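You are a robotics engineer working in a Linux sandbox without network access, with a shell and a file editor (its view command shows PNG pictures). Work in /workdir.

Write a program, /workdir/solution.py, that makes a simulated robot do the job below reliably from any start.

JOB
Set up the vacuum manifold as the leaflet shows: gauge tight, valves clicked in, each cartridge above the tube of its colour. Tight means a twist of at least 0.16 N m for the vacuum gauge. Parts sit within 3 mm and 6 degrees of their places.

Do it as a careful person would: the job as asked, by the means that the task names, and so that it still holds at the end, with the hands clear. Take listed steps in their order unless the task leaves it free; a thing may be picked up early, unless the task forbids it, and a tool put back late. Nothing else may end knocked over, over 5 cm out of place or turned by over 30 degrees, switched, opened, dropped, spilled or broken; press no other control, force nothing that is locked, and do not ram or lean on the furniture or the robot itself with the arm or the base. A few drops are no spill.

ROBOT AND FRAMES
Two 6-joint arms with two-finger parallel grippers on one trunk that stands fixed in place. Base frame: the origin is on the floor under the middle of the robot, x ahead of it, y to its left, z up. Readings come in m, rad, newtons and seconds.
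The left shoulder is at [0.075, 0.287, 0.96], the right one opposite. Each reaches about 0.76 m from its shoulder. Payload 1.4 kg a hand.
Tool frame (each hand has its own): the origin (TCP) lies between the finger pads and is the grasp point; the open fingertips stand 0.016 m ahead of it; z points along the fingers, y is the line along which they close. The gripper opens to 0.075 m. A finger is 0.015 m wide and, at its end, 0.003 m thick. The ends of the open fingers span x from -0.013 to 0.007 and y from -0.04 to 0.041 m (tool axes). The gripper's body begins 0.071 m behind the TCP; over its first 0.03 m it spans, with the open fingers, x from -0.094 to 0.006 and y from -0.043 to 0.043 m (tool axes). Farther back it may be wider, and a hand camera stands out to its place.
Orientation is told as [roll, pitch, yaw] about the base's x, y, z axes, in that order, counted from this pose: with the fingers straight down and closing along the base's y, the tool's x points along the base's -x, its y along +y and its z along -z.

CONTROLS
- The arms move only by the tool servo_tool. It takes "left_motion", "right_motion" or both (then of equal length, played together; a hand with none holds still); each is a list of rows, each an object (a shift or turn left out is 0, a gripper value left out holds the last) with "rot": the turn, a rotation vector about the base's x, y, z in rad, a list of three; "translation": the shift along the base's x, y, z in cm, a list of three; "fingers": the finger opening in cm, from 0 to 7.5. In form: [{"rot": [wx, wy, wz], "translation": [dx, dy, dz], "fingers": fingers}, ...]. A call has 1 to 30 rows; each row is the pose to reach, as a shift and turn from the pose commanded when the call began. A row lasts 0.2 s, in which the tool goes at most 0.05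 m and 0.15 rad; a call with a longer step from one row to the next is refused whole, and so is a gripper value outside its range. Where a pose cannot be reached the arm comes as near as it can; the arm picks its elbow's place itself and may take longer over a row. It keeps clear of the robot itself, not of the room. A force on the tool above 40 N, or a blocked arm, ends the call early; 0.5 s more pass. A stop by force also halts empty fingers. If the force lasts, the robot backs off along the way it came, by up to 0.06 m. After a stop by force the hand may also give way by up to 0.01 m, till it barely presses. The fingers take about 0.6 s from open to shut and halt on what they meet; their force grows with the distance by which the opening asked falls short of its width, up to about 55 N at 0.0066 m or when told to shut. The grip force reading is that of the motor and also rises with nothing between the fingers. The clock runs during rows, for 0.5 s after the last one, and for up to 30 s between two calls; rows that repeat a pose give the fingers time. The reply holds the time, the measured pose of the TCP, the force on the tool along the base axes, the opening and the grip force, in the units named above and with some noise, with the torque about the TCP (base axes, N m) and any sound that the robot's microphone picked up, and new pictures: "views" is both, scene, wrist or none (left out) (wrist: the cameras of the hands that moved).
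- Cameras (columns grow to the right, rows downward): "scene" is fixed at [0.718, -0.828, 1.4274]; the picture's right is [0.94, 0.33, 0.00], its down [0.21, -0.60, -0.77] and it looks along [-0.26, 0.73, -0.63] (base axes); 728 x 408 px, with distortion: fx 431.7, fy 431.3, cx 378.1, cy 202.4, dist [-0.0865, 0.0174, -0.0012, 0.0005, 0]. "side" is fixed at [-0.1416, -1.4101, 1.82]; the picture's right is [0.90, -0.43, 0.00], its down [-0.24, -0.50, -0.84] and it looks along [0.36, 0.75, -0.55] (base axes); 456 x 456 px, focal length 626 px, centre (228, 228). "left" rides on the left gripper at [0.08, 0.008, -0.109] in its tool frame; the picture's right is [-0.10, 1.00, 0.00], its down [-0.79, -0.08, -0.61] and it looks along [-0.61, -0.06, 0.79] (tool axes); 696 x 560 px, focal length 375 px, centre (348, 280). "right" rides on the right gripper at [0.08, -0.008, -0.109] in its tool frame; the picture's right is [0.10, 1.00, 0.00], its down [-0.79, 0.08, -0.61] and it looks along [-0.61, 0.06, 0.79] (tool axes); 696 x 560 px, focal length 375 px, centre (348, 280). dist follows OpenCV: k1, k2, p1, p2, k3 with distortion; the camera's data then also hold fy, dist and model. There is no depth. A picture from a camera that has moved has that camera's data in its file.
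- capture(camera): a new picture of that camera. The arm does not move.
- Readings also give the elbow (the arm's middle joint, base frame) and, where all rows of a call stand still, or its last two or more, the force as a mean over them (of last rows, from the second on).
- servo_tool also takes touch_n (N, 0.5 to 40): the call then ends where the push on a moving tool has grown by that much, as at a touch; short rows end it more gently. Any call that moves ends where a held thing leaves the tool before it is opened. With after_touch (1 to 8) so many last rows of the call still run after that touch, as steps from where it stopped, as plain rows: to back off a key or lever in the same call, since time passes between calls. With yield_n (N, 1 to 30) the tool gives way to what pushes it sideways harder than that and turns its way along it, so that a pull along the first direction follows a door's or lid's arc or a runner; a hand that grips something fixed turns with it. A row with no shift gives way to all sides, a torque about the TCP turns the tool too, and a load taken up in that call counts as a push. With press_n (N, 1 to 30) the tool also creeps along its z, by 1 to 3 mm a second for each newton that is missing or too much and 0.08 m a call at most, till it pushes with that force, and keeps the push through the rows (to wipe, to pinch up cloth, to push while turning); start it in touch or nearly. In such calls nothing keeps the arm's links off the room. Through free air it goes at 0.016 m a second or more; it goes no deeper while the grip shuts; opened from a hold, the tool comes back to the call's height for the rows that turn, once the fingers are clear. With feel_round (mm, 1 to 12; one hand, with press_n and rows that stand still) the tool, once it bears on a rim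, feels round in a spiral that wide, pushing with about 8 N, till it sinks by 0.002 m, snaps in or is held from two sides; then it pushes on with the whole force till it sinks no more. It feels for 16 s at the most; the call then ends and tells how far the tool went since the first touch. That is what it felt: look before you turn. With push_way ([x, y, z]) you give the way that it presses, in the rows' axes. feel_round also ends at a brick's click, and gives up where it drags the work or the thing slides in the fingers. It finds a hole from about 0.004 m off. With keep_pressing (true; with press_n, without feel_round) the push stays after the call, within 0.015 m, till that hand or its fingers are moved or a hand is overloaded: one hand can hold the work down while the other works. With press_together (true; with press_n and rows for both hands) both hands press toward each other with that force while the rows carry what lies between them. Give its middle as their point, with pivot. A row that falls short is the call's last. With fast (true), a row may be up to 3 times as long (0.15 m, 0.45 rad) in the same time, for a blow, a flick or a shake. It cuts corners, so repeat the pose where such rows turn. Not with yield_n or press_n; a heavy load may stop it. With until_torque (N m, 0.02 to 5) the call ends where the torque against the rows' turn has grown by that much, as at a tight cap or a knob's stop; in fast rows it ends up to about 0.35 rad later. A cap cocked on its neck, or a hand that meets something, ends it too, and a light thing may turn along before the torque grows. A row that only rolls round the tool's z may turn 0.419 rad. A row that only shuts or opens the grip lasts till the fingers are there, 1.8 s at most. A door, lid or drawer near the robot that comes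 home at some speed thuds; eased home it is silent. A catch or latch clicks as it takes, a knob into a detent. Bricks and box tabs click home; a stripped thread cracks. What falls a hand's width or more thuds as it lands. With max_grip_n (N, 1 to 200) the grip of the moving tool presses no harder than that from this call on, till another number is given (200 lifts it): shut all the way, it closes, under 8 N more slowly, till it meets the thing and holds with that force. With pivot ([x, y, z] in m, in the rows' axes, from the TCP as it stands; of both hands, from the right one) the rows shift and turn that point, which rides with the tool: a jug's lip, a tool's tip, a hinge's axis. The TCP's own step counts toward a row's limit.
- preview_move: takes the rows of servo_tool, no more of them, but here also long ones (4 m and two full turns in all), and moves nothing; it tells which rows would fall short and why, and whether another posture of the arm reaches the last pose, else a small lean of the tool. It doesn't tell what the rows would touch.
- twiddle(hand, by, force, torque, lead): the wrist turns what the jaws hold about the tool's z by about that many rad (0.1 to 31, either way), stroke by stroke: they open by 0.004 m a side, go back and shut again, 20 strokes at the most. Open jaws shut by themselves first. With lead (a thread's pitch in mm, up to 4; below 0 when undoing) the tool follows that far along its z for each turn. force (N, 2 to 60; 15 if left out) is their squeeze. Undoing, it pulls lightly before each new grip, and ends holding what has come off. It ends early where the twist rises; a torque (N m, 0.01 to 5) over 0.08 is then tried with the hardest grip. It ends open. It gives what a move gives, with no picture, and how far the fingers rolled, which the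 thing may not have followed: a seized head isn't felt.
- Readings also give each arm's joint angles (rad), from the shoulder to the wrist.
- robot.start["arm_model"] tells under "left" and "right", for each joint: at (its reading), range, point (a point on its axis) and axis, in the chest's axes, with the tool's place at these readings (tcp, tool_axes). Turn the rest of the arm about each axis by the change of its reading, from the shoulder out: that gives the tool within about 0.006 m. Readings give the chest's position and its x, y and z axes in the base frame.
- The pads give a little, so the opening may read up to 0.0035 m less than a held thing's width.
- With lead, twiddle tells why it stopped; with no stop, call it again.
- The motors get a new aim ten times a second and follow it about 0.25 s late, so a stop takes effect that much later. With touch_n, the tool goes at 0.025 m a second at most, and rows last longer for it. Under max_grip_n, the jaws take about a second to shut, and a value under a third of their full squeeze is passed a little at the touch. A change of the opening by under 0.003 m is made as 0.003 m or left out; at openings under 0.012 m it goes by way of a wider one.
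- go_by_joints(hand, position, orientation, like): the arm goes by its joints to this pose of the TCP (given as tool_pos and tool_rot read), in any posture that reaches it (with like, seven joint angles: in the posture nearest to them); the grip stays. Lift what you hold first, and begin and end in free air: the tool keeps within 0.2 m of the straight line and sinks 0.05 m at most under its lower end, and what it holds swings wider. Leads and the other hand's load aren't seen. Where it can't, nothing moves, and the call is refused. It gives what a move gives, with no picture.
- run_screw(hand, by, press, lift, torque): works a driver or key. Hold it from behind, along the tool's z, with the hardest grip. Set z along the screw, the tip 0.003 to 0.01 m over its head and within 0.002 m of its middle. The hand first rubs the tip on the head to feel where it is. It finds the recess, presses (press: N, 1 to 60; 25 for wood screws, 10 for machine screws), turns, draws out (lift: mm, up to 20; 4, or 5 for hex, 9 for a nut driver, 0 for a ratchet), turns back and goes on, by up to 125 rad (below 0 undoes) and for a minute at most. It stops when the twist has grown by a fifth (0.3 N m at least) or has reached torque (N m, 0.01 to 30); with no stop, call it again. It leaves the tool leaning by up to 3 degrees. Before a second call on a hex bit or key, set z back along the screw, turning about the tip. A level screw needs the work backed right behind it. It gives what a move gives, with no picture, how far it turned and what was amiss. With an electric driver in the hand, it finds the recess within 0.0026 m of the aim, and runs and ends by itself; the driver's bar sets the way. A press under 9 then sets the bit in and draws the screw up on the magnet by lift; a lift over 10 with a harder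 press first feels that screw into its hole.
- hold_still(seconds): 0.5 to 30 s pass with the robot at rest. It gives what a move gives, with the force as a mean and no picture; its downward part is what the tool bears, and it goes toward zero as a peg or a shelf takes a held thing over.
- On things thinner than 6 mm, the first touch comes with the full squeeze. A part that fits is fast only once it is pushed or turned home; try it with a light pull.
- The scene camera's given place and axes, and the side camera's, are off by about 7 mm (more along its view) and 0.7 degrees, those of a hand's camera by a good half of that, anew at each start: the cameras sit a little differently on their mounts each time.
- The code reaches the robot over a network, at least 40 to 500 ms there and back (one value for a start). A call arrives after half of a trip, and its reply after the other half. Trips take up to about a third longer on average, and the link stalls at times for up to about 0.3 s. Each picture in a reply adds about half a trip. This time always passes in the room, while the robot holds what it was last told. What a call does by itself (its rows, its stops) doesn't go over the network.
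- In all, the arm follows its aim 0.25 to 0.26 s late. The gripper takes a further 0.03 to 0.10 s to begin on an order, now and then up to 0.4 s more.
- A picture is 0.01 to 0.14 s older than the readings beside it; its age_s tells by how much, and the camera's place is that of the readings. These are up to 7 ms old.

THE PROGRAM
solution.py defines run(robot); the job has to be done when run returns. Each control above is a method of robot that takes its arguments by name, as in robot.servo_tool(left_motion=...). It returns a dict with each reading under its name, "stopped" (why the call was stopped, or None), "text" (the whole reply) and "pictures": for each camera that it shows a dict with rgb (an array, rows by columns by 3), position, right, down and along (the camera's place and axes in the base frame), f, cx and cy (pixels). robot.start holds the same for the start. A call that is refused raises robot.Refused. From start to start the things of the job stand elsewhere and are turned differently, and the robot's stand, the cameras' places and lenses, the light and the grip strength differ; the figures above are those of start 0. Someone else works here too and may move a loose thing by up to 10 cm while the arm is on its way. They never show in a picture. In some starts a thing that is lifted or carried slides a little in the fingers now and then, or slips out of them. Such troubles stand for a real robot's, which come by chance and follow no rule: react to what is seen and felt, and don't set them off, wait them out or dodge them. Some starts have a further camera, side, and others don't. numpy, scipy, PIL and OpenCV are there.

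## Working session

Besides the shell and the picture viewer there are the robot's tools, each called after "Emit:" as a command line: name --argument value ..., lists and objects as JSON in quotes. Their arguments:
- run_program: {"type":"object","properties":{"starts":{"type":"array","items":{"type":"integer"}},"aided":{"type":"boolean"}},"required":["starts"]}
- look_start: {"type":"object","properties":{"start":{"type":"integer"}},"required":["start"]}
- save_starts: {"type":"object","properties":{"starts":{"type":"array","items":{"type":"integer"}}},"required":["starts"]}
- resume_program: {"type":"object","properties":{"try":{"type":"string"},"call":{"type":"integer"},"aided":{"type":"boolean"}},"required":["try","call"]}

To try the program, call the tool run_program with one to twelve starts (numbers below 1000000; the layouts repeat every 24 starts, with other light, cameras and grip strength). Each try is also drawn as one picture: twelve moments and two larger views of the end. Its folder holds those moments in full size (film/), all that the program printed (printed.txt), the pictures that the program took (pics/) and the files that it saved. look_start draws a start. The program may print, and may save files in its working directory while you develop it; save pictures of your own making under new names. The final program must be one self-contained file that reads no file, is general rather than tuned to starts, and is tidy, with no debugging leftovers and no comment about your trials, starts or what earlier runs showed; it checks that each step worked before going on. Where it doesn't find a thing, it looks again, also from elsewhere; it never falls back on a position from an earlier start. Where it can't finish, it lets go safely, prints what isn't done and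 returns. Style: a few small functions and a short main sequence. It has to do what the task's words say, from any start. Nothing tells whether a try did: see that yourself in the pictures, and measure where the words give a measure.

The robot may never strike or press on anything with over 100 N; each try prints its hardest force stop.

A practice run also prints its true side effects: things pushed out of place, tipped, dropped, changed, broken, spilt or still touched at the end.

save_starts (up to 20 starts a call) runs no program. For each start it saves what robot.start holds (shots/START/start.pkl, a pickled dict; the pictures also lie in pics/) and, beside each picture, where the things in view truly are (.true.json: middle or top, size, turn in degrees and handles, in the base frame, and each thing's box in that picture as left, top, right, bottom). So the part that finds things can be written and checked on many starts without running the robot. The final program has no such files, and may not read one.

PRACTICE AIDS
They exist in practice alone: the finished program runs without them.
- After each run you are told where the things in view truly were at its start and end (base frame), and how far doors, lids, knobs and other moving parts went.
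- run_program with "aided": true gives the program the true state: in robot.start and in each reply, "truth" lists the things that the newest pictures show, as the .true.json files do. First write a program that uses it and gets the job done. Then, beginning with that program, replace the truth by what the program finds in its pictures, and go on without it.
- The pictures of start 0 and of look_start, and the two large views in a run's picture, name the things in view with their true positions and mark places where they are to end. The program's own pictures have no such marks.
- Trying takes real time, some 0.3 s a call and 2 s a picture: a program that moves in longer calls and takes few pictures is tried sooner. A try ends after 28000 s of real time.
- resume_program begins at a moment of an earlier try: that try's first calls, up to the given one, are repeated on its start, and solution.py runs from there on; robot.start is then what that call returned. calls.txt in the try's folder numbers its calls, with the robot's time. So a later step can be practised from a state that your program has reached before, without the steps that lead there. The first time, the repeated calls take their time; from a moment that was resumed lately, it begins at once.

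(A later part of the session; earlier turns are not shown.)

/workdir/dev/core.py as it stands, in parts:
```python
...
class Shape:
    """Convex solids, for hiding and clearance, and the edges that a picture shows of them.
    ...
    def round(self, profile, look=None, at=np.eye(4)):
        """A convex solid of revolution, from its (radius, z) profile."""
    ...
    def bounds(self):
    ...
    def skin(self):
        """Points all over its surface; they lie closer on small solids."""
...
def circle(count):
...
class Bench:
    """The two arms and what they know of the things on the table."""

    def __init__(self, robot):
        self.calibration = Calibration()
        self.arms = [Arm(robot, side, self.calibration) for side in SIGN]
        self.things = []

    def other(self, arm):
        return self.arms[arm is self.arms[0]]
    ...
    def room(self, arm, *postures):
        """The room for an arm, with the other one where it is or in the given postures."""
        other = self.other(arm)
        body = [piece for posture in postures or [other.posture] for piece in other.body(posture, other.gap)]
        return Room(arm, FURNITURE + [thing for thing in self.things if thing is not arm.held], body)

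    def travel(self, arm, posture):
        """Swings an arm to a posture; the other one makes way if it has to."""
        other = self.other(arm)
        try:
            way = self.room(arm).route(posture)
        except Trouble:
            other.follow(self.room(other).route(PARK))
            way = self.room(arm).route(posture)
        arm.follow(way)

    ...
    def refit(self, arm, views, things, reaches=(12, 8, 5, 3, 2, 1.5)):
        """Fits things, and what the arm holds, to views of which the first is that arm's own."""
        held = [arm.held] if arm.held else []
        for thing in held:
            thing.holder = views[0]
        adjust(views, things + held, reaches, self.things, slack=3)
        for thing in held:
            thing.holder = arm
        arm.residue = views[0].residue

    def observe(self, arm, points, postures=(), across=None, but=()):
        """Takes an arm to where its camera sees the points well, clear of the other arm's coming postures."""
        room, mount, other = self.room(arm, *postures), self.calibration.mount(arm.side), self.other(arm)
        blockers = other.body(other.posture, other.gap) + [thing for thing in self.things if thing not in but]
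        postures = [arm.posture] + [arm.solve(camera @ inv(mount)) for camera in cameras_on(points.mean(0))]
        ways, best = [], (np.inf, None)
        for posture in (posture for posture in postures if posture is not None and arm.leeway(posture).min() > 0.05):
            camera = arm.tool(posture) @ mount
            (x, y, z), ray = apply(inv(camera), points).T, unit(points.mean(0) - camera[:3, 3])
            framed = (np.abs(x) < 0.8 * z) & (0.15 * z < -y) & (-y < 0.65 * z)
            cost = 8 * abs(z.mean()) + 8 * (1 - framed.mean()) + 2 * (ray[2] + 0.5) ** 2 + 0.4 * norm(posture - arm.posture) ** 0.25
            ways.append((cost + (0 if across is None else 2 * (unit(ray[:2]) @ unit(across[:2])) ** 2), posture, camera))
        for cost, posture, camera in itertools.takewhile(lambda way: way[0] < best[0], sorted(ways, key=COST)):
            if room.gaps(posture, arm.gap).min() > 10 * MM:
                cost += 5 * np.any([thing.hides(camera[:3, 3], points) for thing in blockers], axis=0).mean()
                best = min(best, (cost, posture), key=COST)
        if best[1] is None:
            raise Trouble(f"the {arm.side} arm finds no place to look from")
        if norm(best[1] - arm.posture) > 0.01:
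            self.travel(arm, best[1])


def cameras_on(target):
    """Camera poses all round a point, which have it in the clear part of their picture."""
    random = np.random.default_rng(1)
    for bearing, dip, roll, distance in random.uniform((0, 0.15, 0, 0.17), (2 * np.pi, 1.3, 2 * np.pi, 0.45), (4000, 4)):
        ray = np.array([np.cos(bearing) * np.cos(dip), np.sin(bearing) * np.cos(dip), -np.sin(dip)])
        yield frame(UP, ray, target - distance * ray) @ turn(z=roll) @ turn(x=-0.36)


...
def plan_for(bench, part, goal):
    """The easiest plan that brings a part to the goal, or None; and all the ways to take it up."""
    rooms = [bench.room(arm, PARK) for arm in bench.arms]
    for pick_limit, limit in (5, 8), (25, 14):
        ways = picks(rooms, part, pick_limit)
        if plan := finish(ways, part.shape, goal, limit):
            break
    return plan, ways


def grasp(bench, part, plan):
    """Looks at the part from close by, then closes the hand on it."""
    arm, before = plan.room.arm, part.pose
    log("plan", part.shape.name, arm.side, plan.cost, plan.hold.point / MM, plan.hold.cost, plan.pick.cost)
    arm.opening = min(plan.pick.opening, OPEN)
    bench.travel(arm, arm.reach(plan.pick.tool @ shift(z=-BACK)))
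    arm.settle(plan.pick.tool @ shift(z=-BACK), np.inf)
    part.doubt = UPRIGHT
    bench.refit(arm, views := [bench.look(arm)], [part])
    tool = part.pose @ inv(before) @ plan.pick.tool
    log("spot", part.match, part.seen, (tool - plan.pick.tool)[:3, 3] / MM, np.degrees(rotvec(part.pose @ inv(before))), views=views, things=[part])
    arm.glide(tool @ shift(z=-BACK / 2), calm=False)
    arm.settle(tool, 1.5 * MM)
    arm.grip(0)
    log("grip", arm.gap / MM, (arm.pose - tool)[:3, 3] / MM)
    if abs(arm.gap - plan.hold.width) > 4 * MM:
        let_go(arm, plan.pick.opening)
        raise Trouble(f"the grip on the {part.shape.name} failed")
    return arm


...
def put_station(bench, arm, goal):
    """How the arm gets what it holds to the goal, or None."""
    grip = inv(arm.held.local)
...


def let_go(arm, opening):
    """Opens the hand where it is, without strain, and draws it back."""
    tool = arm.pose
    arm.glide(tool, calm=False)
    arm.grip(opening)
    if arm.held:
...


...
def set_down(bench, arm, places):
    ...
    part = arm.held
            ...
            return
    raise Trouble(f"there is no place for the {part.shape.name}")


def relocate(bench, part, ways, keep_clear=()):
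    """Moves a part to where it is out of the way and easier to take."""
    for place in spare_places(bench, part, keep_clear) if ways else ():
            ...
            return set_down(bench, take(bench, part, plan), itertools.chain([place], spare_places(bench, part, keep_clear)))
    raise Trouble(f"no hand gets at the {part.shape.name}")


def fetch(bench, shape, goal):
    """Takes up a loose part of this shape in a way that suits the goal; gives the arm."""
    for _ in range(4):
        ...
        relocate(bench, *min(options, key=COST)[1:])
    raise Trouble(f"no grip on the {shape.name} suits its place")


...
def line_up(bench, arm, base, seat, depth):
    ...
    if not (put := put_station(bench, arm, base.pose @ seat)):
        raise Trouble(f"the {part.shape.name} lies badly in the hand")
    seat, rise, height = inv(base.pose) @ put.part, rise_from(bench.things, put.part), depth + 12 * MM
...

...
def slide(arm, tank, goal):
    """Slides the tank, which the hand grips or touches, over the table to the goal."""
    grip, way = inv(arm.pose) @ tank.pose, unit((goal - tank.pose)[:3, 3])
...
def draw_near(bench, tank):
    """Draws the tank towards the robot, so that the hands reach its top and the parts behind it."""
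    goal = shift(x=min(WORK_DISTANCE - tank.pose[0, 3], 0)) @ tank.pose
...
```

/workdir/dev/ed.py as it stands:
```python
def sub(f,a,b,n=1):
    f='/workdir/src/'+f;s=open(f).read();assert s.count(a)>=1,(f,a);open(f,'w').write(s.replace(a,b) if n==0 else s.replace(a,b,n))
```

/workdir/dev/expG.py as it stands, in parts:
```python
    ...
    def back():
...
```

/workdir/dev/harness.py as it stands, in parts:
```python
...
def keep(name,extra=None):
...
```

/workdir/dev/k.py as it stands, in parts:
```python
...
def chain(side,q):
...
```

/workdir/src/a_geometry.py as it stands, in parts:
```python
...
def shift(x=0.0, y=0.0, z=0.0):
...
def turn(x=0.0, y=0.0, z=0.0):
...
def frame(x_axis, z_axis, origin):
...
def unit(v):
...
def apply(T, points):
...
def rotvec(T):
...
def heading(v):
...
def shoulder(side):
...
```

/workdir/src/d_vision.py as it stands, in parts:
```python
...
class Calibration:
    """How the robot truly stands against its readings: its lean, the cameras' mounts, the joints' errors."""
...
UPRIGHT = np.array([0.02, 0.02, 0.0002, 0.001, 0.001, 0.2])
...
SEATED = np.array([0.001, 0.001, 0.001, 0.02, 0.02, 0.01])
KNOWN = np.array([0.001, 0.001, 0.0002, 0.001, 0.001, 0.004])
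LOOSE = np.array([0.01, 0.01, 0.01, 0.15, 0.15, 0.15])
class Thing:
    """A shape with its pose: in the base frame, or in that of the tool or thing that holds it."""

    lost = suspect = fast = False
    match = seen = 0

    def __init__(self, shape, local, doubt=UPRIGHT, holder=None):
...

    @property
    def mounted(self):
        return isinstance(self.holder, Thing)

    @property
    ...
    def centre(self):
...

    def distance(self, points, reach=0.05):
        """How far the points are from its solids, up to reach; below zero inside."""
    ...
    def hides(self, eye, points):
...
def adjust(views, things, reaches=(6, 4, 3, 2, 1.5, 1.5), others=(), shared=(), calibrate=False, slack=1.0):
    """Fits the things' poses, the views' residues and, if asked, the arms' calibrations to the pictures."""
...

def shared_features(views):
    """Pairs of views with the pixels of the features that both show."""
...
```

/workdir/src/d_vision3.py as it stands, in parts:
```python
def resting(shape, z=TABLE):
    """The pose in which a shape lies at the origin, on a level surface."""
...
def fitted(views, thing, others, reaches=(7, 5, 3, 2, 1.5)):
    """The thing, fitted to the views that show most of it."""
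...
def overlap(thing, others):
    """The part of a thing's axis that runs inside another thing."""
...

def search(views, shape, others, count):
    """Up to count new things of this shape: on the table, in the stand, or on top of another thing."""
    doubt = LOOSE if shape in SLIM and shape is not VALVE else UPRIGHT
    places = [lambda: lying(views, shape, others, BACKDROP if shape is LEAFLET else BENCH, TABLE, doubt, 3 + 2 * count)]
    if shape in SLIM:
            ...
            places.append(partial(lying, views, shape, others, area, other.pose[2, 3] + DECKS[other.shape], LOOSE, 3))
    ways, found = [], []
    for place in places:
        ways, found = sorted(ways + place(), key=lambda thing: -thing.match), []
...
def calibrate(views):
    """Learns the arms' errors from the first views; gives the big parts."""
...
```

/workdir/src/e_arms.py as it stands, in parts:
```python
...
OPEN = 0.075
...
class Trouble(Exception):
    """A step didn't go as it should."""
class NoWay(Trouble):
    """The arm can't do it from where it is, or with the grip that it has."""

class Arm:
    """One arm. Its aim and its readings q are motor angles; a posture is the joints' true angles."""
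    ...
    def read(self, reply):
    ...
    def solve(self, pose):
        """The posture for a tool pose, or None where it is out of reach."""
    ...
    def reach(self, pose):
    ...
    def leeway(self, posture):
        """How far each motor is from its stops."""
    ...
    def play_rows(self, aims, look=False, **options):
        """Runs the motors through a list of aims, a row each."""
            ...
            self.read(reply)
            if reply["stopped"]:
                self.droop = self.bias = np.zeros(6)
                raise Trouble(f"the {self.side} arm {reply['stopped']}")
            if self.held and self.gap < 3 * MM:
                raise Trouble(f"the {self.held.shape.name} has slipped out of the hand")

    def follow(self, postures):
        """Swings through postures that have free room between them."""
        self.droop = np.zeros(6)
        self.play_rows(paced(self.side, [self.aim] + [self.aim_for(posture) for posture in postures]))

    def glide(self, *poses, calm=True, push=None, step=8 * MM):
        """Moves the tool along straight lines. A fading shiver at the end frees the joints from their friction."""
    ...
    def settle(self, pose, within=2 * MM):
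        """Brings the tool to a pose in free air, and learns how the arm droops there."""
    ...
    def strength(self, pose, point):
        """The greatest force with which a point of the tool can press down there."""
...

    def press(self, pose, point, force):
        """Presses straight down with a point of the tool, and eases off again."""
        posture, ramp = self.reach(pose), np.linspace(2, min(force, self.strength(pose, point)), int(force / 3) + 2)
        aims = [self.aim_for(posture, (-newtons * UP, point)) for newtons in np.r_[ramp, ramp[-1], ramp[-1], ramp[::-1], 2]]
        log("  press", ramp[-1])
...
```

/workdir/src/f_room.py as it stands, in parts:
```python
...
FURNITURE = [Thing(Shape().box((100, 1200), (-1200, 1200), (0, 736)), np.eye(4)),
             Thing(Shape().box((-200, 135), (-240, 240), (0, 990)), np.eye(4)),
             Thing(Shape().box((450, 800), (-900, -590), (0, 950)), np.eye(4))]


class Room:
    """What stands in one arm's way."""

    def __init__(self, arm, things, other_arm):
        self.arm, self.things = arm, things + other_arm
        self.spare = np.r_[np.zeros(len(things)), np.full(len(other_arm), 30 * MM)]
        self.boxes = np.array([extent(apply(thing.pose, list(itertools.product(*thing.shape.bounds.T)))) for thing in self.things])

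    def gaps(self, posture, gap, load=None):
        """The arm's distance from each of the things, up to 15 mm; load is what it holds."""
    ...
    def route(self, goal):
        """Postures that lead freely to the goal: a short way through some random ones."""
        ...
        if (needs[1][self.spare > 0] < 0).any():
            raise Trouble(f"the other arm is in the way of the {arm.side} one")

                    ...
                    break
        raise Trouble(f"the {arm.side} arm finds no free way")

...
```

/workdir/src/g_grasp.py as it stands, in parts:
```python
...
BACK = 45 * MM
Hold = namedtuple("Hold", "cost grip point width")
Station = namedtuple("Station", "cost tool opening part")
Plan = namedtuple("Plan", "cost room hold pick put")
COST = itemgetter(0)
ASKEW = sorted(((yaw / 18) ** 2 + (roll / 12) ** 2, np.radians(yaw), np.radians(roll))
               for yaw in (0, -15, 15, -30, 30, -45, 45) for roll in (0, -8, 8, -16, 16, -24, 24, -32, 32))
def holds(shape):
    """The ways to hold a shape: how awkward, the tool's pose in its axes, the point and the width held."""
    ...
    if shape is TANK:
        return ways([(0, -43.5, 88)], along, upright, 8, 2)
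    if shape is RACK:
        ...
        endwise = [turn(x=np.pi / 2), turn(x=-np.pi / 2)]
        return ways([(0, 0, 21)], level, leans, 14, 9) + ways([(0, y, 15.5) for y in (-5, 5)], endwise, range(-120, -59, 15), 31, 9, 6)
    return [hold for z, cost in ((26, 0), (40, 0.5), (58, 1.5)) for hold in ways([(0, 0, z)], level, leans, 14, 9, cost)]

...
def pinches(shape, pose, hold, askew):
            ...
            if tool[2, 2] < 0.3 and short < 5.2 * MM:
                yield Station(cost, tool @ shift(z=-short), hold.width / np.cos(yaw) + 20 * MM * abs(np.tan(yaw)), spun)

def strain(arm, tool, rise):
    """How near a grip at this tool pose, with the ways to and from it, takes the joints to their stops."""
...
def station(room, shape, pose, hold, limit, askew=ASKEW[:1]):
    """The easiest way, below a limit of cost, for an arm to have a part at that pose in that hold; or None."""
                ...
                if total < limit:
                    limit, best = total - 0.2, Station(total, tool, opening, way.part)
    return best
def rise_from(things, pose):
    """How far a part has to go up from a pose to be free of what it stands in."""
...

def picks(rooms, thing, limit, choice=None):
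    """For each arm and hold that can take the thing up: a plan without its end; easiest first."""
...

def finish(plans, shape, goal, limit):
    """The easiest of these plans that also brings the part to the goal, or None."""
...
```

```bash
cd /workdir; for f in harness job fake build expF expG expH expI util data stock stock2; do echo "### $f"; cat dev/$f.py; done; cat dev/last.sh
```

```text
### harness
from data import *
class Proxy:
    def __init__(s,robot):s._r=robot;s.last=robot.start;s.n=0;s.start=robot.start;s.Refused=robot.Refused
    def __getattr__(s,name):
        f=getattr(s._r,name)
        def call(**k):
            r=f(**k);s.n+=1;s.last=r if 't' in r else s.last
            if r.get('stopped'):print('STOP',s.n,r['stopped'])
            return r
        return call
def which(robot):
    p=np.r_[robot.start['left_tool_pos'],robot.start['right_tool_pos']]
    return min(range(24),key=lambda k:norm(p-np.r_[(d:=pickle.load(open(f'/workdir/shots/{k}/start.pkl','rb')))['left_tool_pos'],d['right_tool_pos']]))
def known(robot):
    k=which(robot);robot=Proxy(robot);cal,B=undump(f'/workdir/dev/x{k}.pkl')
    b=Bench(robot);b.calibration.values=cal.values;b.things=B
    for a in b.arms:a.read(a.reply);a.target=a.pose
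    return b,robot
T0=time.time();CUR={}
def log(*a,views=None,things=None):
    r=CUR['robot'];f=lambda x:np.round(x,2) if isinstance(x,np.ndarray) else round(float(x),3) if isinstance(x,(float,np.floating)) else x
    line=' '.join(str(f(x)) for x in ('[%d %ds %ds]'%(r.n,getattr(r,'last',{}).get('t',0),time.time()-T0),*a))
    open('log.txt','a').write(line+'\n')
    if views:
        ims=[overlay(v,things,s=620,others=CUR['bench'].things,pad=25) for v in views];cv2.imwrite('o%04d.jpg'%r.n,mont(ims,2))
core.log=log
def keep(name,extra=None):
    b,r=CUR['bench'],CUR['robot'];b.extra=extra;dump((b,r.n),'ck%04d.pkl'%r.n);log('CHECKPOINT',name)
core.keep=keep
def begin(robot,ck=None):
    """fresh start with stored stock, or a resumed one"""
    t=robot.start.get('t',-1)
    if ck:robot=Proxy(robot);b,robot.n=undump(glob.glob('/workdir/runs/%s_*/ck%s.pkl'%tuple(ck.split('/')))[0],robot)
    elif t==0:b,robot=known(robot)
    else:
        robot=Proxy(robot);q=robot.start['right_tool_pos']
        for f in sorted(glob.glob('/workdir/runs/*/ck*.pkl'),reverse=True):
            try:b,n=undump(f,robot)
            except Exception:continue
            if min(abs(a.reply['t']-t) for a in b.arms)<1e-6 and all(norm(np.subtract(a.reply[a.side+'_tool_pos'],robot.start[a.side+'_tool_pos']))<.004 for a in b.arms):break
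        else:raise Exception('no checkpoint')
        robot.n=n;print('from',f)
    CUR.update(bench=b,robot=robot);cv2.setNumThreads(1)
    return b
_refit=Bench.refit
def refit(b,arm,views,things,*a,**k):
    if CUR.get('record',1):dump((b,arm,views,things,CUR['robot'].last.get('truth')),'fit%04d.pkl'%CUR['robot'].n)
    return _refit(b,arm,views,things,*a,**k)
Bench.refit=refit
def tru(name,near=None,cam='scene'):
    r=CUR['robot'];T=[t for t in r.capture(camera=cam).get('truth',[]) if name in t['name']]
    if near is not None:T=sorted(T,key=lambda t:norm(t['centre']-near))[:1]
    return [(t['centre'],t['yaw'],t['tilt']) for t in T]
def brief(r):
    return ' | '.join(l for l in r['text'].split('\n') if not any(k in l for k in('joint angles','elbow','chest','tool_rot','tool_pos')))
### job
from harness import *
def job(b,upto=99):
    tank,rack,cover=b.find(TANK),b.find(RACK),b.find(COVER)
    if not hasattr(b,'home'):b.home=tank.pose
    if not rack.holder:mount(b,RACK,tank,shift(z=.011),.098)
    if tank.pose[0,3]>.40:draw_near(b,tank);core.keep('near')
    for s,x in zip(TUBES,PLACES):
        if b.loose(s):mount(b,s,rack,shift(x*MM,0,.004),.048)
    if not cover.holder:mount(b,COVER,tank,shift(z=.083),.026)
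    if upto<1:return
    if b.loose(GAUGE):mount(b,GAUGE,cover,shift(.11,0,.042),.0085)
    valves=[mount(b,VALVE,cover,shift(x*MM,0,.042),.009) for x in PLACES[:len(b.loose(VALVE))]]
    for s,v in zip(CARTRIDGES,valves):mount(b,s,v,shift(z=.021),.010)
    push_back(b,tank,b.home)
def run(robot):job(begin(robot),0)
### fake
"""logic test without the simulator"""
from harness import *
import job,traceback
class Fake:
    def __init__(s,k):s.start=pickle.load(open(f'/workdir/shots/{k}/start.pkl','rb'))
S={}
def play_rows(a,aims,look=False,**o):
    S['t']+=.2*len(aims)+.7+2*look
    a.aim=np.array(aims[-1]);a.q=a.aim-a.bias;a.terms=error_terms(a.side,a.q,np.zeros(6));a.gap=a.opening if a.opening>0 else S.get('w',0) if not a.held else a.gap
Arm.play_rows=play_rows
Bench.look=lambda b,a:a.play_rows([a.aim],True)
def rf(b,a,v,things,*x,**k):
    for t in things+[a.held]*bool(a.held):t.match=.9
Bench.refit=rf
_g=core.grasp
def g(b,p,plan):S['w']=plan.hold.width;S['o'].append('%s%s%d'%(p.shape.name.split()[-1][:2],plan.room.arm.side[0].upper(),plan.cost));return _g(b,p,plan)
core.grasp=g
core.log=lambda *a,**k:S['o'].append('v') if a[0]=='set down' else 0
core.keep=lambda *a:0
for k in map(int,sys.argv[1:]):
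    cal,B=undump(f'x{k}.pkl');b=Bench(Fake(k));b.calibration.values=cal.values;b.things=B;S.update(t=0,o=[]);t0=time.time()
    try:job.job(b);e=''
    except Exception as x:e=repr(x)+' '+'<'.join(f.name for f in traceback.extract_tb(x.__traceback__)[:1:-1]);dump((b,0),f'fail{k}.pkl')
    print(k,*S['o'],'sim %d cpu %d'%(S['t'],time.time()-t0),e,flush=True)
### build
"""build.py: core.py only; build.py NAME: stub for dev/NAME.py; build.py final: solution.py"""
import glob,sys
s=''.join(open(f).read() for f in sorted(glob.glob('/workdir/src/*.py')))
open('/workdir/dev/core.py','w').write(s)
if sys.argv[1:]==['final']:open('/workdir/solution.py','w').write(s)
elif sys.argv[1:]:open('/workdir/solution.py','w').write(f"import sys;sys.path.insert(0,'/workdir/dev')\nfrom {sys.argv[1]} import run\n")
### expF
from harness import *
def about(axis,a,tool):return shift(*axis)@turn(z=a)@shift(*-axis)@tool
def span(b,arm,axis,tool):
    room=b.room(arm);room=Room(arm,[t for t in room.things if t.shape is not GAUGE],[])
    def ok(a):
        q=arm.solve(about(axis,a,tool));return q is not None and arm.leeway(q).min()>.15 and room.gaps(q,.045).min()>.002
    return [list(itertools.takewhile(ok,w*np.arange(0,1.6,.1)))[-1] for w in (1,-1)]
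def run(robot):
    b=begin(robot);cover=b.find(COVER);seat=shift(.11,0,.042);r=CUR['robot']
    arm=b.arms[0]
    for k in range(3):
        arm.read(r.hold_still(seconds=2));b.refit(arm,v:=[b.look(arm)],[]);log(arm.gap*1e3,arm.held.local[:3,3]*1e3,arm.held.local[:3,2],brief(arm.reply)[:300])
    put=line_up(b,arm,cover,seat,.0085);core.keep('lined',put)
    for h in .0095,.007,.005,.003:
        arm.glide(shift(z=h)@put.tool,step=.004);log(h,(arm.held.pose-put.part)[:3,3]*1e3,tru('gauge'),tru('cover'))
    core.keep('lowered',put)
    b.travel(b.other(arm),PARK)
    axis=put.part[:3,3];hi,lo=span(b,arm,axis,put.tool);log(hi,lo,put.tool[:3,2]);a0=0;h=(arm.held.pose-put.part)[2,3]
    arm.grip(0,8)
    for k in range(8):
        arm.trace([about(axis,a,shift(z=h)@put.tool) for a in np.arange(a0,lo-.01,-.1)],False,(np.array([0,0,-2.]),np.zeros(3)))
        want=about(axis,lo,put.tool)
        log('stroke',(arm.pose-want)[:3,3]*1e3,rotvec(arm.pose@inv(want)),arm.gap*1e3,brief(arm.reply));log(tru('gauge'),tru('cover'))
        h=(arm.pose-want)[2,3]
        arm.glide(shift(z=h)@want,False);arm.grip(.046)
        arm.trace([about(axis,a,shift(z=h)@put.tool) for a in np.arange(lo,hi+.01,.1)]);a0=hi
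        log(tru('gauge'),(arm.pose-about(axis,hi,put.tool))[:3,3]*1e3)
        arm.grip(0,8);core.keep('stroke',(put,hi,lo,h))
### expG
from expF import *
def run(robot):
    b=begin(robot,'026/0349');r=CUR['robot'];put,hi,lo,a=b.extra;arm=b.arms[0];axis=put.part[:3,3]
    def step(d,n=3,**o):
        nonlocal a
        arm.trace([about(axis,a-d*(k+1)/n,put.tool) for k in range(n)],False,**o);a-=d
        want=about(axis,a,put.tool);x=arm.reply
        s=[l for l in x['text'].split('\n') if 'sound' in l or 'heard' in l]
        log('%.2f'%a,'lag',(arm.pose-want)[:3,3]*1e3,np.degrees(rotvec(arm.pose@inv(want))),'tq',x['left_wrist_torque'],'F',x['left_grasp_force'],s,tru('gauge')[0][1:])
        return x['left_wrist_torque'][2]
    def back():
        nonlocal a
        arm.grip(.046);arm.trace([about(axis,t,put.tool) for t in np.arange(a,hi+.01,.1)]);a=hi
    back();arm.grip(0,5)
    for k in range(14):
        if a<lo+.3:back();arm.grip(0,5)
        if step(.3)>.14:break
    core.keep('touch',(put,hi,lo,a))
    for f,n in (5,2),(9,2),(12,2),(18,2),(25,2),(35,2),(200,4):
        if a<lo+.2:back()
        arm.grip(0,f);log('grip',f)
        for k in range(n):step(.1)
### expH
from expF import *
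def extra(x):return [l for l in x['text'].split('\n') if not l.startswith(('t:','left','right','chest','truth'))]
def insert(b,shape,base,seat,depth,forces):
    arm=fetch(b,shape,base.pose@seat);core.keep('held');part=arm.held
    put=line_up(b,arm,base,seat,depth);core.keep('lined',put);log('tool z',put.tool[:3,2],arm.posture)
    tip=part.local[:3,3]
    def rep(s):log(s,(part.pose-put.part)[:3,3]*1e3,np.degrees(rotvec(part.pose@inv(put.part))),'F',arm.reply[arm.side+'_ft_force'],'bias',arm.bias,extra(arm.reply))
    arm.glide(shift(z=depth+.001)@put.tool,step=.004);rep('above')
    arm.glide(shift(z=.002)@put.tool,step=.003);rep('down')
    arm.glide(put.tool,push=(-2*UP,tip));rep('2N')
    if (part.pose-put.part)[2,3]<depth-.002:
      for F in forces:
        arm.glide(put.tool,False,(-F*UP,tip));rep(F)
        if 'click' in arm.reply['text']:break
    arm.glide(arm.pose,False);rep('rest')
    b.refit(arm,v:=[b.look(arm),b.look(b.other(arm))],[base]);log('in',part.match,(inv(base.pose)@part.pose)[:3,3]*1e3,views=v,things=[part,base])
    let_go(arm,put.opening);part.local,part.holder=seat,base
    log(tru(shape.name.split()[-1],part.centre),tru('cover'));arm.look();core.keep('mounted')
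    return part
def run(robot):
    b=begin(robot,'028/0365');r=CUR['robot'];put,hi,lo,a=b.extra;arm=b.arms[0];cover=b.find(COVER);g=arm.held
    let_go(arm,.05);g.local,g.holder=shift(.11,0,.042),cover
    v=insert(b,VALVE,cover,shift(-.06,0,.042),.009,(4,6,8,10,12,15,18,22,26))
    insert(b,CARTRIDGES[0],v,shift(z=.021),.010,(4,6,8,10,12,15,18))
### expI
from expH import *
def run(robot):
    b=begin(robot,'029/0429');r=CUR['robot'];put=b.extra;arm=b.arms[1];part=arm.held;tip=part.local[:3,3]
    def rep(s):log(s,(part.pose-put.part)[:3,3]*1e3,np.degrees(rotvec(part.pose@inv(put.part))),'F',arm.reply[arm.side+'_ft_force'],extra(arm.reply))
    arm.glide(shift(z=.002)@put.tool,step=.003);rep('down')
    arm.glide(put.tool,push=(-2*UP,tip));rep('2N')
    for F in 5,8,11,14,17,20,23,26,29,32,28,24,20,16,12,8,4,2:
        arm.glide(put.tool,False,(-F*UP,tip));rep(F)
        if F in(5,32,2):log(tru('cartridge',part.centre),tru('cover'))
    for F in 0,-2,-4:
        arm.glide(put.tool,F==0,(-F*UP,tip));rep(F)
    log(tru('cartridge',part.centre),tru('cover'))
### util
import sys,glob,pickle;sys.path.insert(0,'/workdir/dev')
from core import *
from mont import mont
np.set_printoptions(precision=4,suppress=True,linewidth=170)
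COL={'any':(255,0,255),'dark':(0,255,255),'light':(0,0,255)}
def overlay(view,things,box=None,s=2,gain=1.3,others=(),pad=15):
    E=[visible_edges(view,t,list(things)+list(others)) for t in things]
    P=np.vstack([view.project(e[0]) for e in E]);L=np.concatenate([e[2] for e in E])
    if box is None:
        if not len(P):return np.zeros((10,10,3),np.uint8)
        a=np.maximum(P.min(0)-pad,0).astype(int);b=(P.max(0)+pad).astype(int);box=(*a,*b)
    x0,y0,x1,y1=box
    im=view.rgb[y0:y1,x0:x1,::-1]
    if s>50: s=s/max(im.shape[:2])
    o=cv2.convertScaleAbs(cv2.resize(im,None,fx=s,fy=s,interpolation=cv2.INTER_CUBIC),alpha=gain)
    for p,l in zip(P,L):cv2.circle(o,tuple((((p-[x0,y0]+.5)*s-.5)*16).astype(int).tolist()),16,COL.get(l,(0,255,0)),-1,cv2.LINE_AA,4)
    return o
def save(ims,cols,name='a'): cv2.imwrite(f'/workdir/v/{name}.png',mont(ims,cols))
def recs(run): return [pickle.load(open(f,'rb')) for f in sorted(glob.glob(f'/workdir/runs/{run}*/rec_*.pkl'))]
def fit_shape(make,P,free,pairs,reach=3,iters=3):
    """pairs: (view,thing) ; make(P)->Shape"""
    for it in range(iters):
        sh=make(P);meas=[]
        for v,t in pairs:
            t.shape=sh;p,n,l=visible_edges(v,t,())
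            if len(p)<3:meas.append(None);continue
            o,s=edge_offsets(v,p,n,l,reach);k=s>0.3
            meas.append(((v.project(p)+n*o[:,None])[k],n[k],v.project(p)[k],s[k]))
        def res(P):
            sh=make(P);out=[]
            for (v,t),m in zip(pairs,meas):
                if m is None:continue
                t.shape=sh;p,n,l=visible_edges(v,t,());u=v.project(p)
                if not len(u):out.append(np.zeros(len(m[0])));continue
                d=m[2][:,None]-u[None];c=np.abs((d*n[None]).sum(2))*4+norm(d,axis=2)+30*(1-m[1]@n.T);j=c.argmin(1)
                out.append(np.where(c.min(1)<6,((m[0]-u[j])*n[j]).sum(1),np.nan))
            return np.concatenate(out)
        r=res(P);J=np.array([(res({**P,k:P[k]+0.1})-r)/0.1 for k in free]).T;J[~(np.abs(J)<8)]=0;r=np.nan_to_num(r,nan=9);d=np.zeros(len(free))
        for _ in range(5):
            w=1/(1+((r+J@d)/(0.25*reach))**2)**1.5;H=(J.T*w)@J+np.eye(len(free))*.5;d=-np.linalg.solve(H,(J.T*w)@r)
        for k,x in zip(free,d):P[k]+=x
    for v,t in pairs:t.shape=make(P)
    print({k:round(float(P[k]),2) for k in free},'med',np.median(np.abs(r)).round(2),len(r))
def ortho(V,things=(),box=(.75,.2,.55,-.6),g=.001,z=TABLE+.007):
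    x,y=np.meshgrid(np.arange(box[0],box[1],-g),np.arange(box[2],box[3],-g),indexing='ij');G=np.dstack([x,y,x*0+z]);S=[]
    for v in V:
        u=v.project(G);s=v.sample(u);ok=(u>0).all(-1)&(cv2.remap(v.free,*np.moveaxis(u.astype(np.float32),-1,0),0)>0)
        if ok.any():s[~ok]=np.nan;S.append(s.astype(np.float16))
    import warnings;warnings.simplefilter('ignore')
    im=np.nan_to_num(np.nanmedian(np.array(S),0)).astype(np.float32);im=(im*170/np.percentile(im,85)).clip(0,255).astype(np.uint8)[...,::-1].copy()
    px=lambda p:(int((box[2]-p[1])/g),int((box[0]-p[0])/g))
    for t in things:
        P=np.array([px(p) for p in apply(t.pose,t.shape.skin)]);cv2.polylines(im,[cv2.convexHull(P)],True,(255,0,255),1)
        cv2.circle(im,px(t.pose[:3,3]),2,(0,255,255),-1);cv2.putText(im,'%.2f'%t.match,tuple(np.add(px(t.centre),(8,0)).tolist()),0,.4,(255,255,0))
    return im
import core
SH={s.name:s for s in KIT}
class Pk(pickle.Pickler):
    def persistent_id(self,o):
        if isinstance(o,Shape) and o.name in SH:return o.name
        if type(o).__name__ in('Proxy','Fake'):return 'robot'
class Up(pickle.Unpickler):
    robot=None
    def persistent_load(self,n):return self.robot if n=='robot' else SH[n]
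def dump(o,f):Pk(open(f,'wb')).dump(o)
def undump(f,robot=None):u=Up(open(f,'rb'));u.robot=robot;return u.load()
### data
from util import *
import json,time,os
def load(k):
    f=sorted(glob.glob(f'/workdir/runs/*_start{k}/survey.pkl'))[-1]
    cal=Calibration()
    return cal,[View(cal,d['side'],d['pic'],d['q'],d['play'],d['gap']) for d in pickle.load(open(f,'rb'))]
def truth(k):
    T={}
    for f in glob.glob(f'/workdir/shots/{k%24}/pics/*.true.json'):
        for t in json.load(open(f))['things']:T[(t['name'],*t['centre'])]=t
    return list(T.values())
### stock
from data import *
cv2.setNumThreads(1)
for k in map(int,sys.argv[1:]):
    t0=time.time();cal,V=load(k);B,L=calibrate(V);t1=time.time()
    for shape in dict.fromkeys(KIT):
        n=KIT.count(shape)-sum(t.shape is shape for t in B)
        if n:B+=search(V,shape,B,n)
    dump((cal,B,L),f'/workdir/dev/w{k}.pkl')
    # compare with truth through a planar rigid fit
    T=[t for t in truth(k)];key={'collection rack':'rack','manifold cover':'cover','collection tube':'tube','sorbent cartridge':'cartridge','vacuum gauge':'gauge','flow valve':'valve'}
    P=np.array([(t['centre'],min((b.centre for b in B if key[t['name']] in b.shape.name),key=lambda c:norm(c-t['centre']))) for t in T if t['name'] in key])
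    a,b=P[:,0]-P[:,0].mean(0),P[:,1]-P[:,1].mean(0);R=Rotation.align_vectors(a*[1,1,0],b*[1,1,0])[0];e=(R.apply(b)-a)[:,:2]
    print(k,len(B),' '.join('%d'%(100*t.match) for t in B),'maxerr %.1f dz %.1f'%(norm(e,axis=1).max()*1000,np.median((P[:,1]-P[:,0])[:,2])*1000),'leaf',L.pose[:2,3].round(2),L.shape.bounds[:,1].round(2),'%d+%d s'%(t1-t0,time.time()-t1),flush=True)
    cv2.imwrite(f'/workdir/v/o{k}.png',ortho(V,B+[L],box=(.78,.2,.58,-.6),g=.0018))
### stock2
from data import *
cv2.setNumThreads(1)
for k in map(int,sys.argv[1:]):
    cal,B,L=undump(f'w{k}.pkl');_,V=load(k)
    for v in V:v.calibration=cal;v.update()
    B=B[:15];t0=time.time()
    c=lying(V,LEAFLET,B[:4],BACKDROP,TABLE,UPRIGHT,3);l=max(c,key=lambda t:t.match);B.insert(4,l)
    f=search(V,VALVE,B,5);B+=f
    print(k,' '.join('%d'%(100*a.match) for a in c),l.pose[:2,3].round(2),'%d'%np.degrees(heading(l.pose[:3,0])),'|',' '.join('%d'%(100*a.match) for a in f),'%d s'%(time.time()-t0),flush=True)
    dump((cal,B),f'x{k}.pkl')
cd /workdir; d=$(ls -d runs/* | tail -1); date; echo $d; cat $d/log.txt | tail -${1:-60}
```

```bash
cd /workdir; cat > /tmp/e1.py <<'EOF'
import sys;sys.path.insert(0,'/workdir/dev')
from ed import sub
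f='/workdir/src/d_vision.py'
sub(f,'''    lost = suspect = fast = False
    match = seen = 0
''','''    lost = fast = False
    match = seen = 0
    place = None
''')
sub(f,'''    @property
    def known(self):
        return not self.lost and (not self.mounted or self.holder.known)
''','''    @property
    def root(self):
        return self.holder.root if self.mounted else self
''')
sub(f,'''    def distance(self, points, reach=0.05):''','''    def lose(self):
        self.local, self.holder, self.lost, self.fast = self.pose, None, True, False

    def distance(self, points, reach=0.05):''')
sub(f,'''def shared_features(views):''','''def reconsider(views, thing, guesses, others):
    """Fits a thing from other first guesses too, and takes one that matches clearly better."""
    others = [other for other in others if other is not thing]
    for guess in guesses:
        adjust(views, [way := Thing(thing.shape, guess, thing.doubt, thing.holder)], (10, 7, 4, 2, 1.5), others, slack=3)
        if way.match > thing.match + 0.05 and way.seen > 0.6 * thing.seen:
            thing.local, thing.match = way.local, way.match


def shared_features(views):''')
f='/workdir/src/d_vision3.py'
sub(f,'''def search(views, shape, others, count):
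    """Up to count new things of this shape: on the table, in the stand, or on top of another thing."""
    doubt = LOOSE if shape in SLIM and shape is not VALVE else UPRIGHT
''','''def freedom(shape):
    return LOOSE if shape in SLIM and shape is not VALVE else UPRIGHT


def search(views, shape, others, last_seen):
    """Where things of this shape are now: as last seen, on the table, in the stand, or on top of another thing."""
    doubt, count = freedom(shape), len(last_seen)
''')
sub(f,'''    ways, found = [], []
''','''    ways = [fitted(views, Thing(shape, pose, doubt), others) for pose in last_seen]
''')
f='/workdir/src/e_arms.py'
sub(f,'''class Arm:''','''class Astray(Trouble):
    """Something isn't where it was thought to be."""


class Arm:''')
sub(f,'''            if reply["stopped"]:
                self.droop = self.bias = np.zeros(6)
                raise Trouble(f"the {self.side} arm {reply['stopped']}")
            if self.held and self.gap < 3 * MM:
                raise Trouble(f"the {self.held.shape.name} has slipped out of the hand")
''','''            if reply["stopped"]:
                self.droop = self.bias = np.zeros(6)
            if (part := self.held) and self.gap < 3 * MM:
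                part.lose()
                part.local, self.held, self.opening = shift(*part.centre[:2]) @ resting(part.shape), None, 20 * MM
                raise Astray(f"the {part.shape.name} has slipped out of the hand")
            if reply["stopped"]:
                raise Astray(f"the {self.side} arm was stopped: {reply['stopped']}")
''')
sub(f,'''        self.droop = np.zeros(6)
        self.play_rows(paced''','''        self.droop = self.residue = np.zeros(6)
        self.play_rows(paced''')
sub(f,'''    def press(self, pose, point, force):
        """Presses straight down with a point of the tool, and eases off again."""
        posture, ramp = self.reach(pose), np.linspace(2, min(force, self.strength(pose, point)), int(force / 3) + 2)
''','''    def press(self, point, force):
        """Presses straight down with a point of the tool, and eases off again."""
        posture, ramp = self.posture, np.linspace(2, min(force, self.strength(self.pose, point)), int(force / 3) + 2)
''')
f='/workdir/src/f_room.py'
sub(f,'''np.eye(4))]


class Room:
    """What stands in one arm's way."""

    def __init__(self, arm, things, other_arm):
        self.arm, self.things = arm, things + other_arm
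        self.spare = np.r_[np.zeros(len(things)), np.full''','''np.eye(4))]
UNSEEN = Thing(Shape().box((250, 800), (-560, 560), (0, 855)), np.eye(4))


class Room:
    """What stands in one arm's way; squeeze is how far the arm may brush into the outlines of things."""

    def __init__(self, arm, things, other_arm, squeeze):
        self.arm, self.things = arm, things + other_arm
        self.spare = np.r_[np.full(len(things), -squeeze), np.full''')
sub(f,'raise Trouble(f"the other','raise NoWay(f"the other')
sub(f,'raise Trouble(f"the {arm.side} arm finds','raise NoWay(f"the {arm.side} arm finds')
f='/workdir/src/g_grasp.py'
sub(f,'"cost tool opening part")','"cost tool opening part short")')
sub(f,'ways([(0, -43.5, 88)], along','ways([(0, y, 88) for y in (-43.5, 43.5)], along')
sub(f,'''        return ways([(0, 0, 21)], level, leans, 14, 9) + ways([(0, y, 15.5) for y in (-5, 5)], endwise, range(-120, -59, 15), 31, 9, 6)
''','''        return (ways([(0, 0, 21)], level, leans, 14, 9) + ways([(0, 0, 24)], level, upright, 14, 9)
                + ways([(0, y, 15.5) for y in (-5, 5)], endwise, range(-120, -59, 15), 31, 9, 6))
''')
sub(f,'abs(np.tan(yaw)), spun)','abs(np.tan(yaw)), spun, short)')
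sub(f,'Station(total, tool, opening, way.part)','way._replace(cost=total, tool=tool, opening=opening)')
s=open(f).read();i=s.index('def picks(');j=s.index('def finish(')
s=s[:i]+'''def picks(bench, part, limit, choice=None):
    """For each arm and hold that can take the part up: a plan without its end; easiest and least tried first."""
    askew, plans = ASKEW if part.shape is COVER or part.pose[2, 2] < 0.9 else ASKEW[:1], []
    for room, hold in itertools.product([bench.room(arm, PARK) for arm in bench.arms], choice or holds(part.shape)):
        cost = hold.cost + 2 * bench.tries[part, room.arm, hold.cost]
        if pick := station(room, part.shape, part.pose, hold, limit - cost, askew):
            plans.append(Plan(cost + pick.cost, room, hold._replace(grip=hold.grip @ shift(z=-pick.short)), pick, None))
    return sorted(plans, key=COST)


'''+s[j:]
open(f,'w').write(s)
EOF
python3 /tmp/e1.py
cat > src/h_bench.py <<'EOF'


# ---------------------------------------------------------------- the bench

PARK = np.array([-0.6, 0.1, 1.8, 1.4, 1.5, 0.0])
SURVEY = np.array([[-0.1, 0.2, 1.8, 0.6, 2.0, -1.4], [-0.3, 0.4, 1.3, 1.4, 1.5, -0.9], [-0.4, 0.2, 1.8, 1.4, 1.4, -0.5],
                   [-0.4, 0.4, 1.5, 1.1, 1.4, 1.2], [-0.3, 0.0, 2.0, 0.8, 1.3, 1.3], [0.4, -0.1, 2.2, 1.1, 2.2, -1.2],
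                   [0.3, 0.6, 1.2, 1.4, 1.7, -0.4], [0.8, 0.4, 1.5, 1.3, 1.8, -0.3], [0.8, 0.6, 1.2, 1.3, 2.2, -1.5],
                   [0.9, 0.6, 1.2, 0.8, 1.8, -1.3], [0.7, 0.2, 1.9, 0.5, 1.2, 1.5], [0.5, 0.6, 1.2, 1.1, 0.9, 1.4]])
SLIPS = [(turn(y=angle), shift(z=along * MM)) for angle in (0, -0.15, 0.15, -0.3, 0.3, -0.5, 0.5) for along in (0, -7, 7)]


class Bench:
    """The two arms and what they know of the things on the table."""

    def __init__(self, robot):
        self.calibration, self.random = Calibration(), np.random.default_rng(0)
        self.arms = [Arm(robot, side, self.calibration) for side in SIGN]
        self.kit = [Thing(shape, np.eye(4)) for shape in KIT]
        self.tries, self.surveys, self.surveying, self.home = Counter(), 0, False, None
        for thing in self.kit:
            thing.lose()

    @property
    def things(self):
        return [thing for thing in self.kit if not thing.root.lost]

    def other(self, arm):
        return self.arms[arm is self.arms[0]]

    def loose(self, shape):
        if things := [thing for thing in self.things if thing.shape is shape and not thing.holder]:
            return things
        raise Astray(f"no {shape.name} is to be seen")

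    def room(self, arm, *postures, squeeze=0.0):
        """The room for an arm, with the other one where it is or in the given postures."""
        other, things = self.other(arm), self.kit + [UNSEEN] if self.surveying else self.things
        body = [piece for posture in postures or [other.posture] for piece in other.body(posture, other.gap)]
        return Room(arm, FURNITURE + [thing for thing in things if thing is not arm.held], body, squeeze)

    def travel(self, arm, posture):
        """Swings an arm to a posture; the other one makes way if it has to."""
        if norm(posture - arm.posture) < 0.03:
            return
        other = self.other(arm)
        try:
            way = self.room(arm).route(posture)
        except NoWay:
            other.follow(self.room(other).route(PARK))
            way = self.room(arm).route(posture)
        arm.follow(way)

    def look(self, arm):
        view, other = arm.look(), self.other(arm)
        view.blockers = other.body(other.posture, other.gap)
        return view

    def observe(self, arm, points, postures=(), across=None, but=()):
        """Takes an arm to where its camera sees the points well, clear of the other arm's coming postures."""
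        room, mount, other = self.room(arm, *postures), self.calibration.mount(arm.side), self.other(arm)
        blockers = other.body(other.posture, other.gap) + [thing for thing in self.things if thing not in but]
        postures = [arm.posture] + [arm.solve(camera @ inv(mount)) for camera in cameras_on(points.mean(0), self.random)]
        ways, best = [], (np.inf, PARK)
        for posture in (posture for posture in postures if posture is not None and arm.leeway(posture).min() > 0.05):
            camera = arm.tool(posture) @ mount
            (x, y, z), ray = apply(inv(camera), points).T, unit(points.mean(0) - camera[:3, 3])
            framed = (np.abs(x) < 0.8 * z) & (0.15 * z < -y) & (-y < 0.65 * z)
            cost = 8 * abs(z.mean()) + 8 * (1 - framed.mean()) + 2 * (ray[2] + 0.5) ** 2 + 0.4 * norm(posture - arm.posture) ** 0.25
            ways.append((cost + (0 if across is None else 2 * (unit(ray[:2]) @ unit(across[:2])) ** 2), posture, camera))
        for cost, posture, camera in itertools.takewhile(lambda way: way[0] < best[0], sorted(ways, key=COST)):
            if room.gaps(posture, arm.gap).min() > 10 * MM:
                cost += 5 * np.any([thing.hides(camera[:3, 3], points) for thing in blockers], axis=0).mean()
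                best = min(best, (cost, posture), key=COST)
        self.travel(arm, best[1])

    def refit(self, arm, views, things):
        """Fits things, and what the arm holds, to views of which the first is that arm's own."""
        part, reaches = arm.held, (12, 8, 5, 3, 2, 1.5)
        if part:
            part.holder, things = views[0], things + [part]
        adjust(views, things, reaches, self.things, slack=3)
        if part:
            if part.match < 0.55:
                reconsider(views, part, [twist @ part.local @ along for twist, along in SLIPS], self.things)
                adjust(views, things, reaches[2:], self.things, slack=3)
            part.holder = arm
        arm.residue = views[0].residue

    def survey(self):
        """Views all over the table, each time from other places, and of where missing things were last."""
        views, self.surveying = [], True
        for arm in (arm for arm in self.arms if not arm.held):
            with suppress(NoWay):
                self.travel(self.other(arm), PARK)
            postures = SURVEY + self.random.normal(0, 0.12 * bool(self.surveys), SURVEY.shape)
            for posture in postures[::-SIGN[arm.side]]:
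                with suppress(NoWay):
                    if arm.leeway(posture).min() > -0.02 and self.room(arm).gaps(posture, OPEN).min() > 10 * MM:
                        self.travel(arm, posture)
                        views.append(self.look(arm))
            for thing in [thing for thing in self.kit if thing.lost and thing.centre[2] > TABLE][:2]:
                with suppress(NoWay):
                    self.observe(arm, thing.centre + 0.06 * circle(8))
                    views.append(self.look(arm))
        self.surveys, self.surveying = self.surveys + 1, False
        return views


def cameras_on(target, random):
    """Camera poses all round a point, which have it in the clear part of their picture."""
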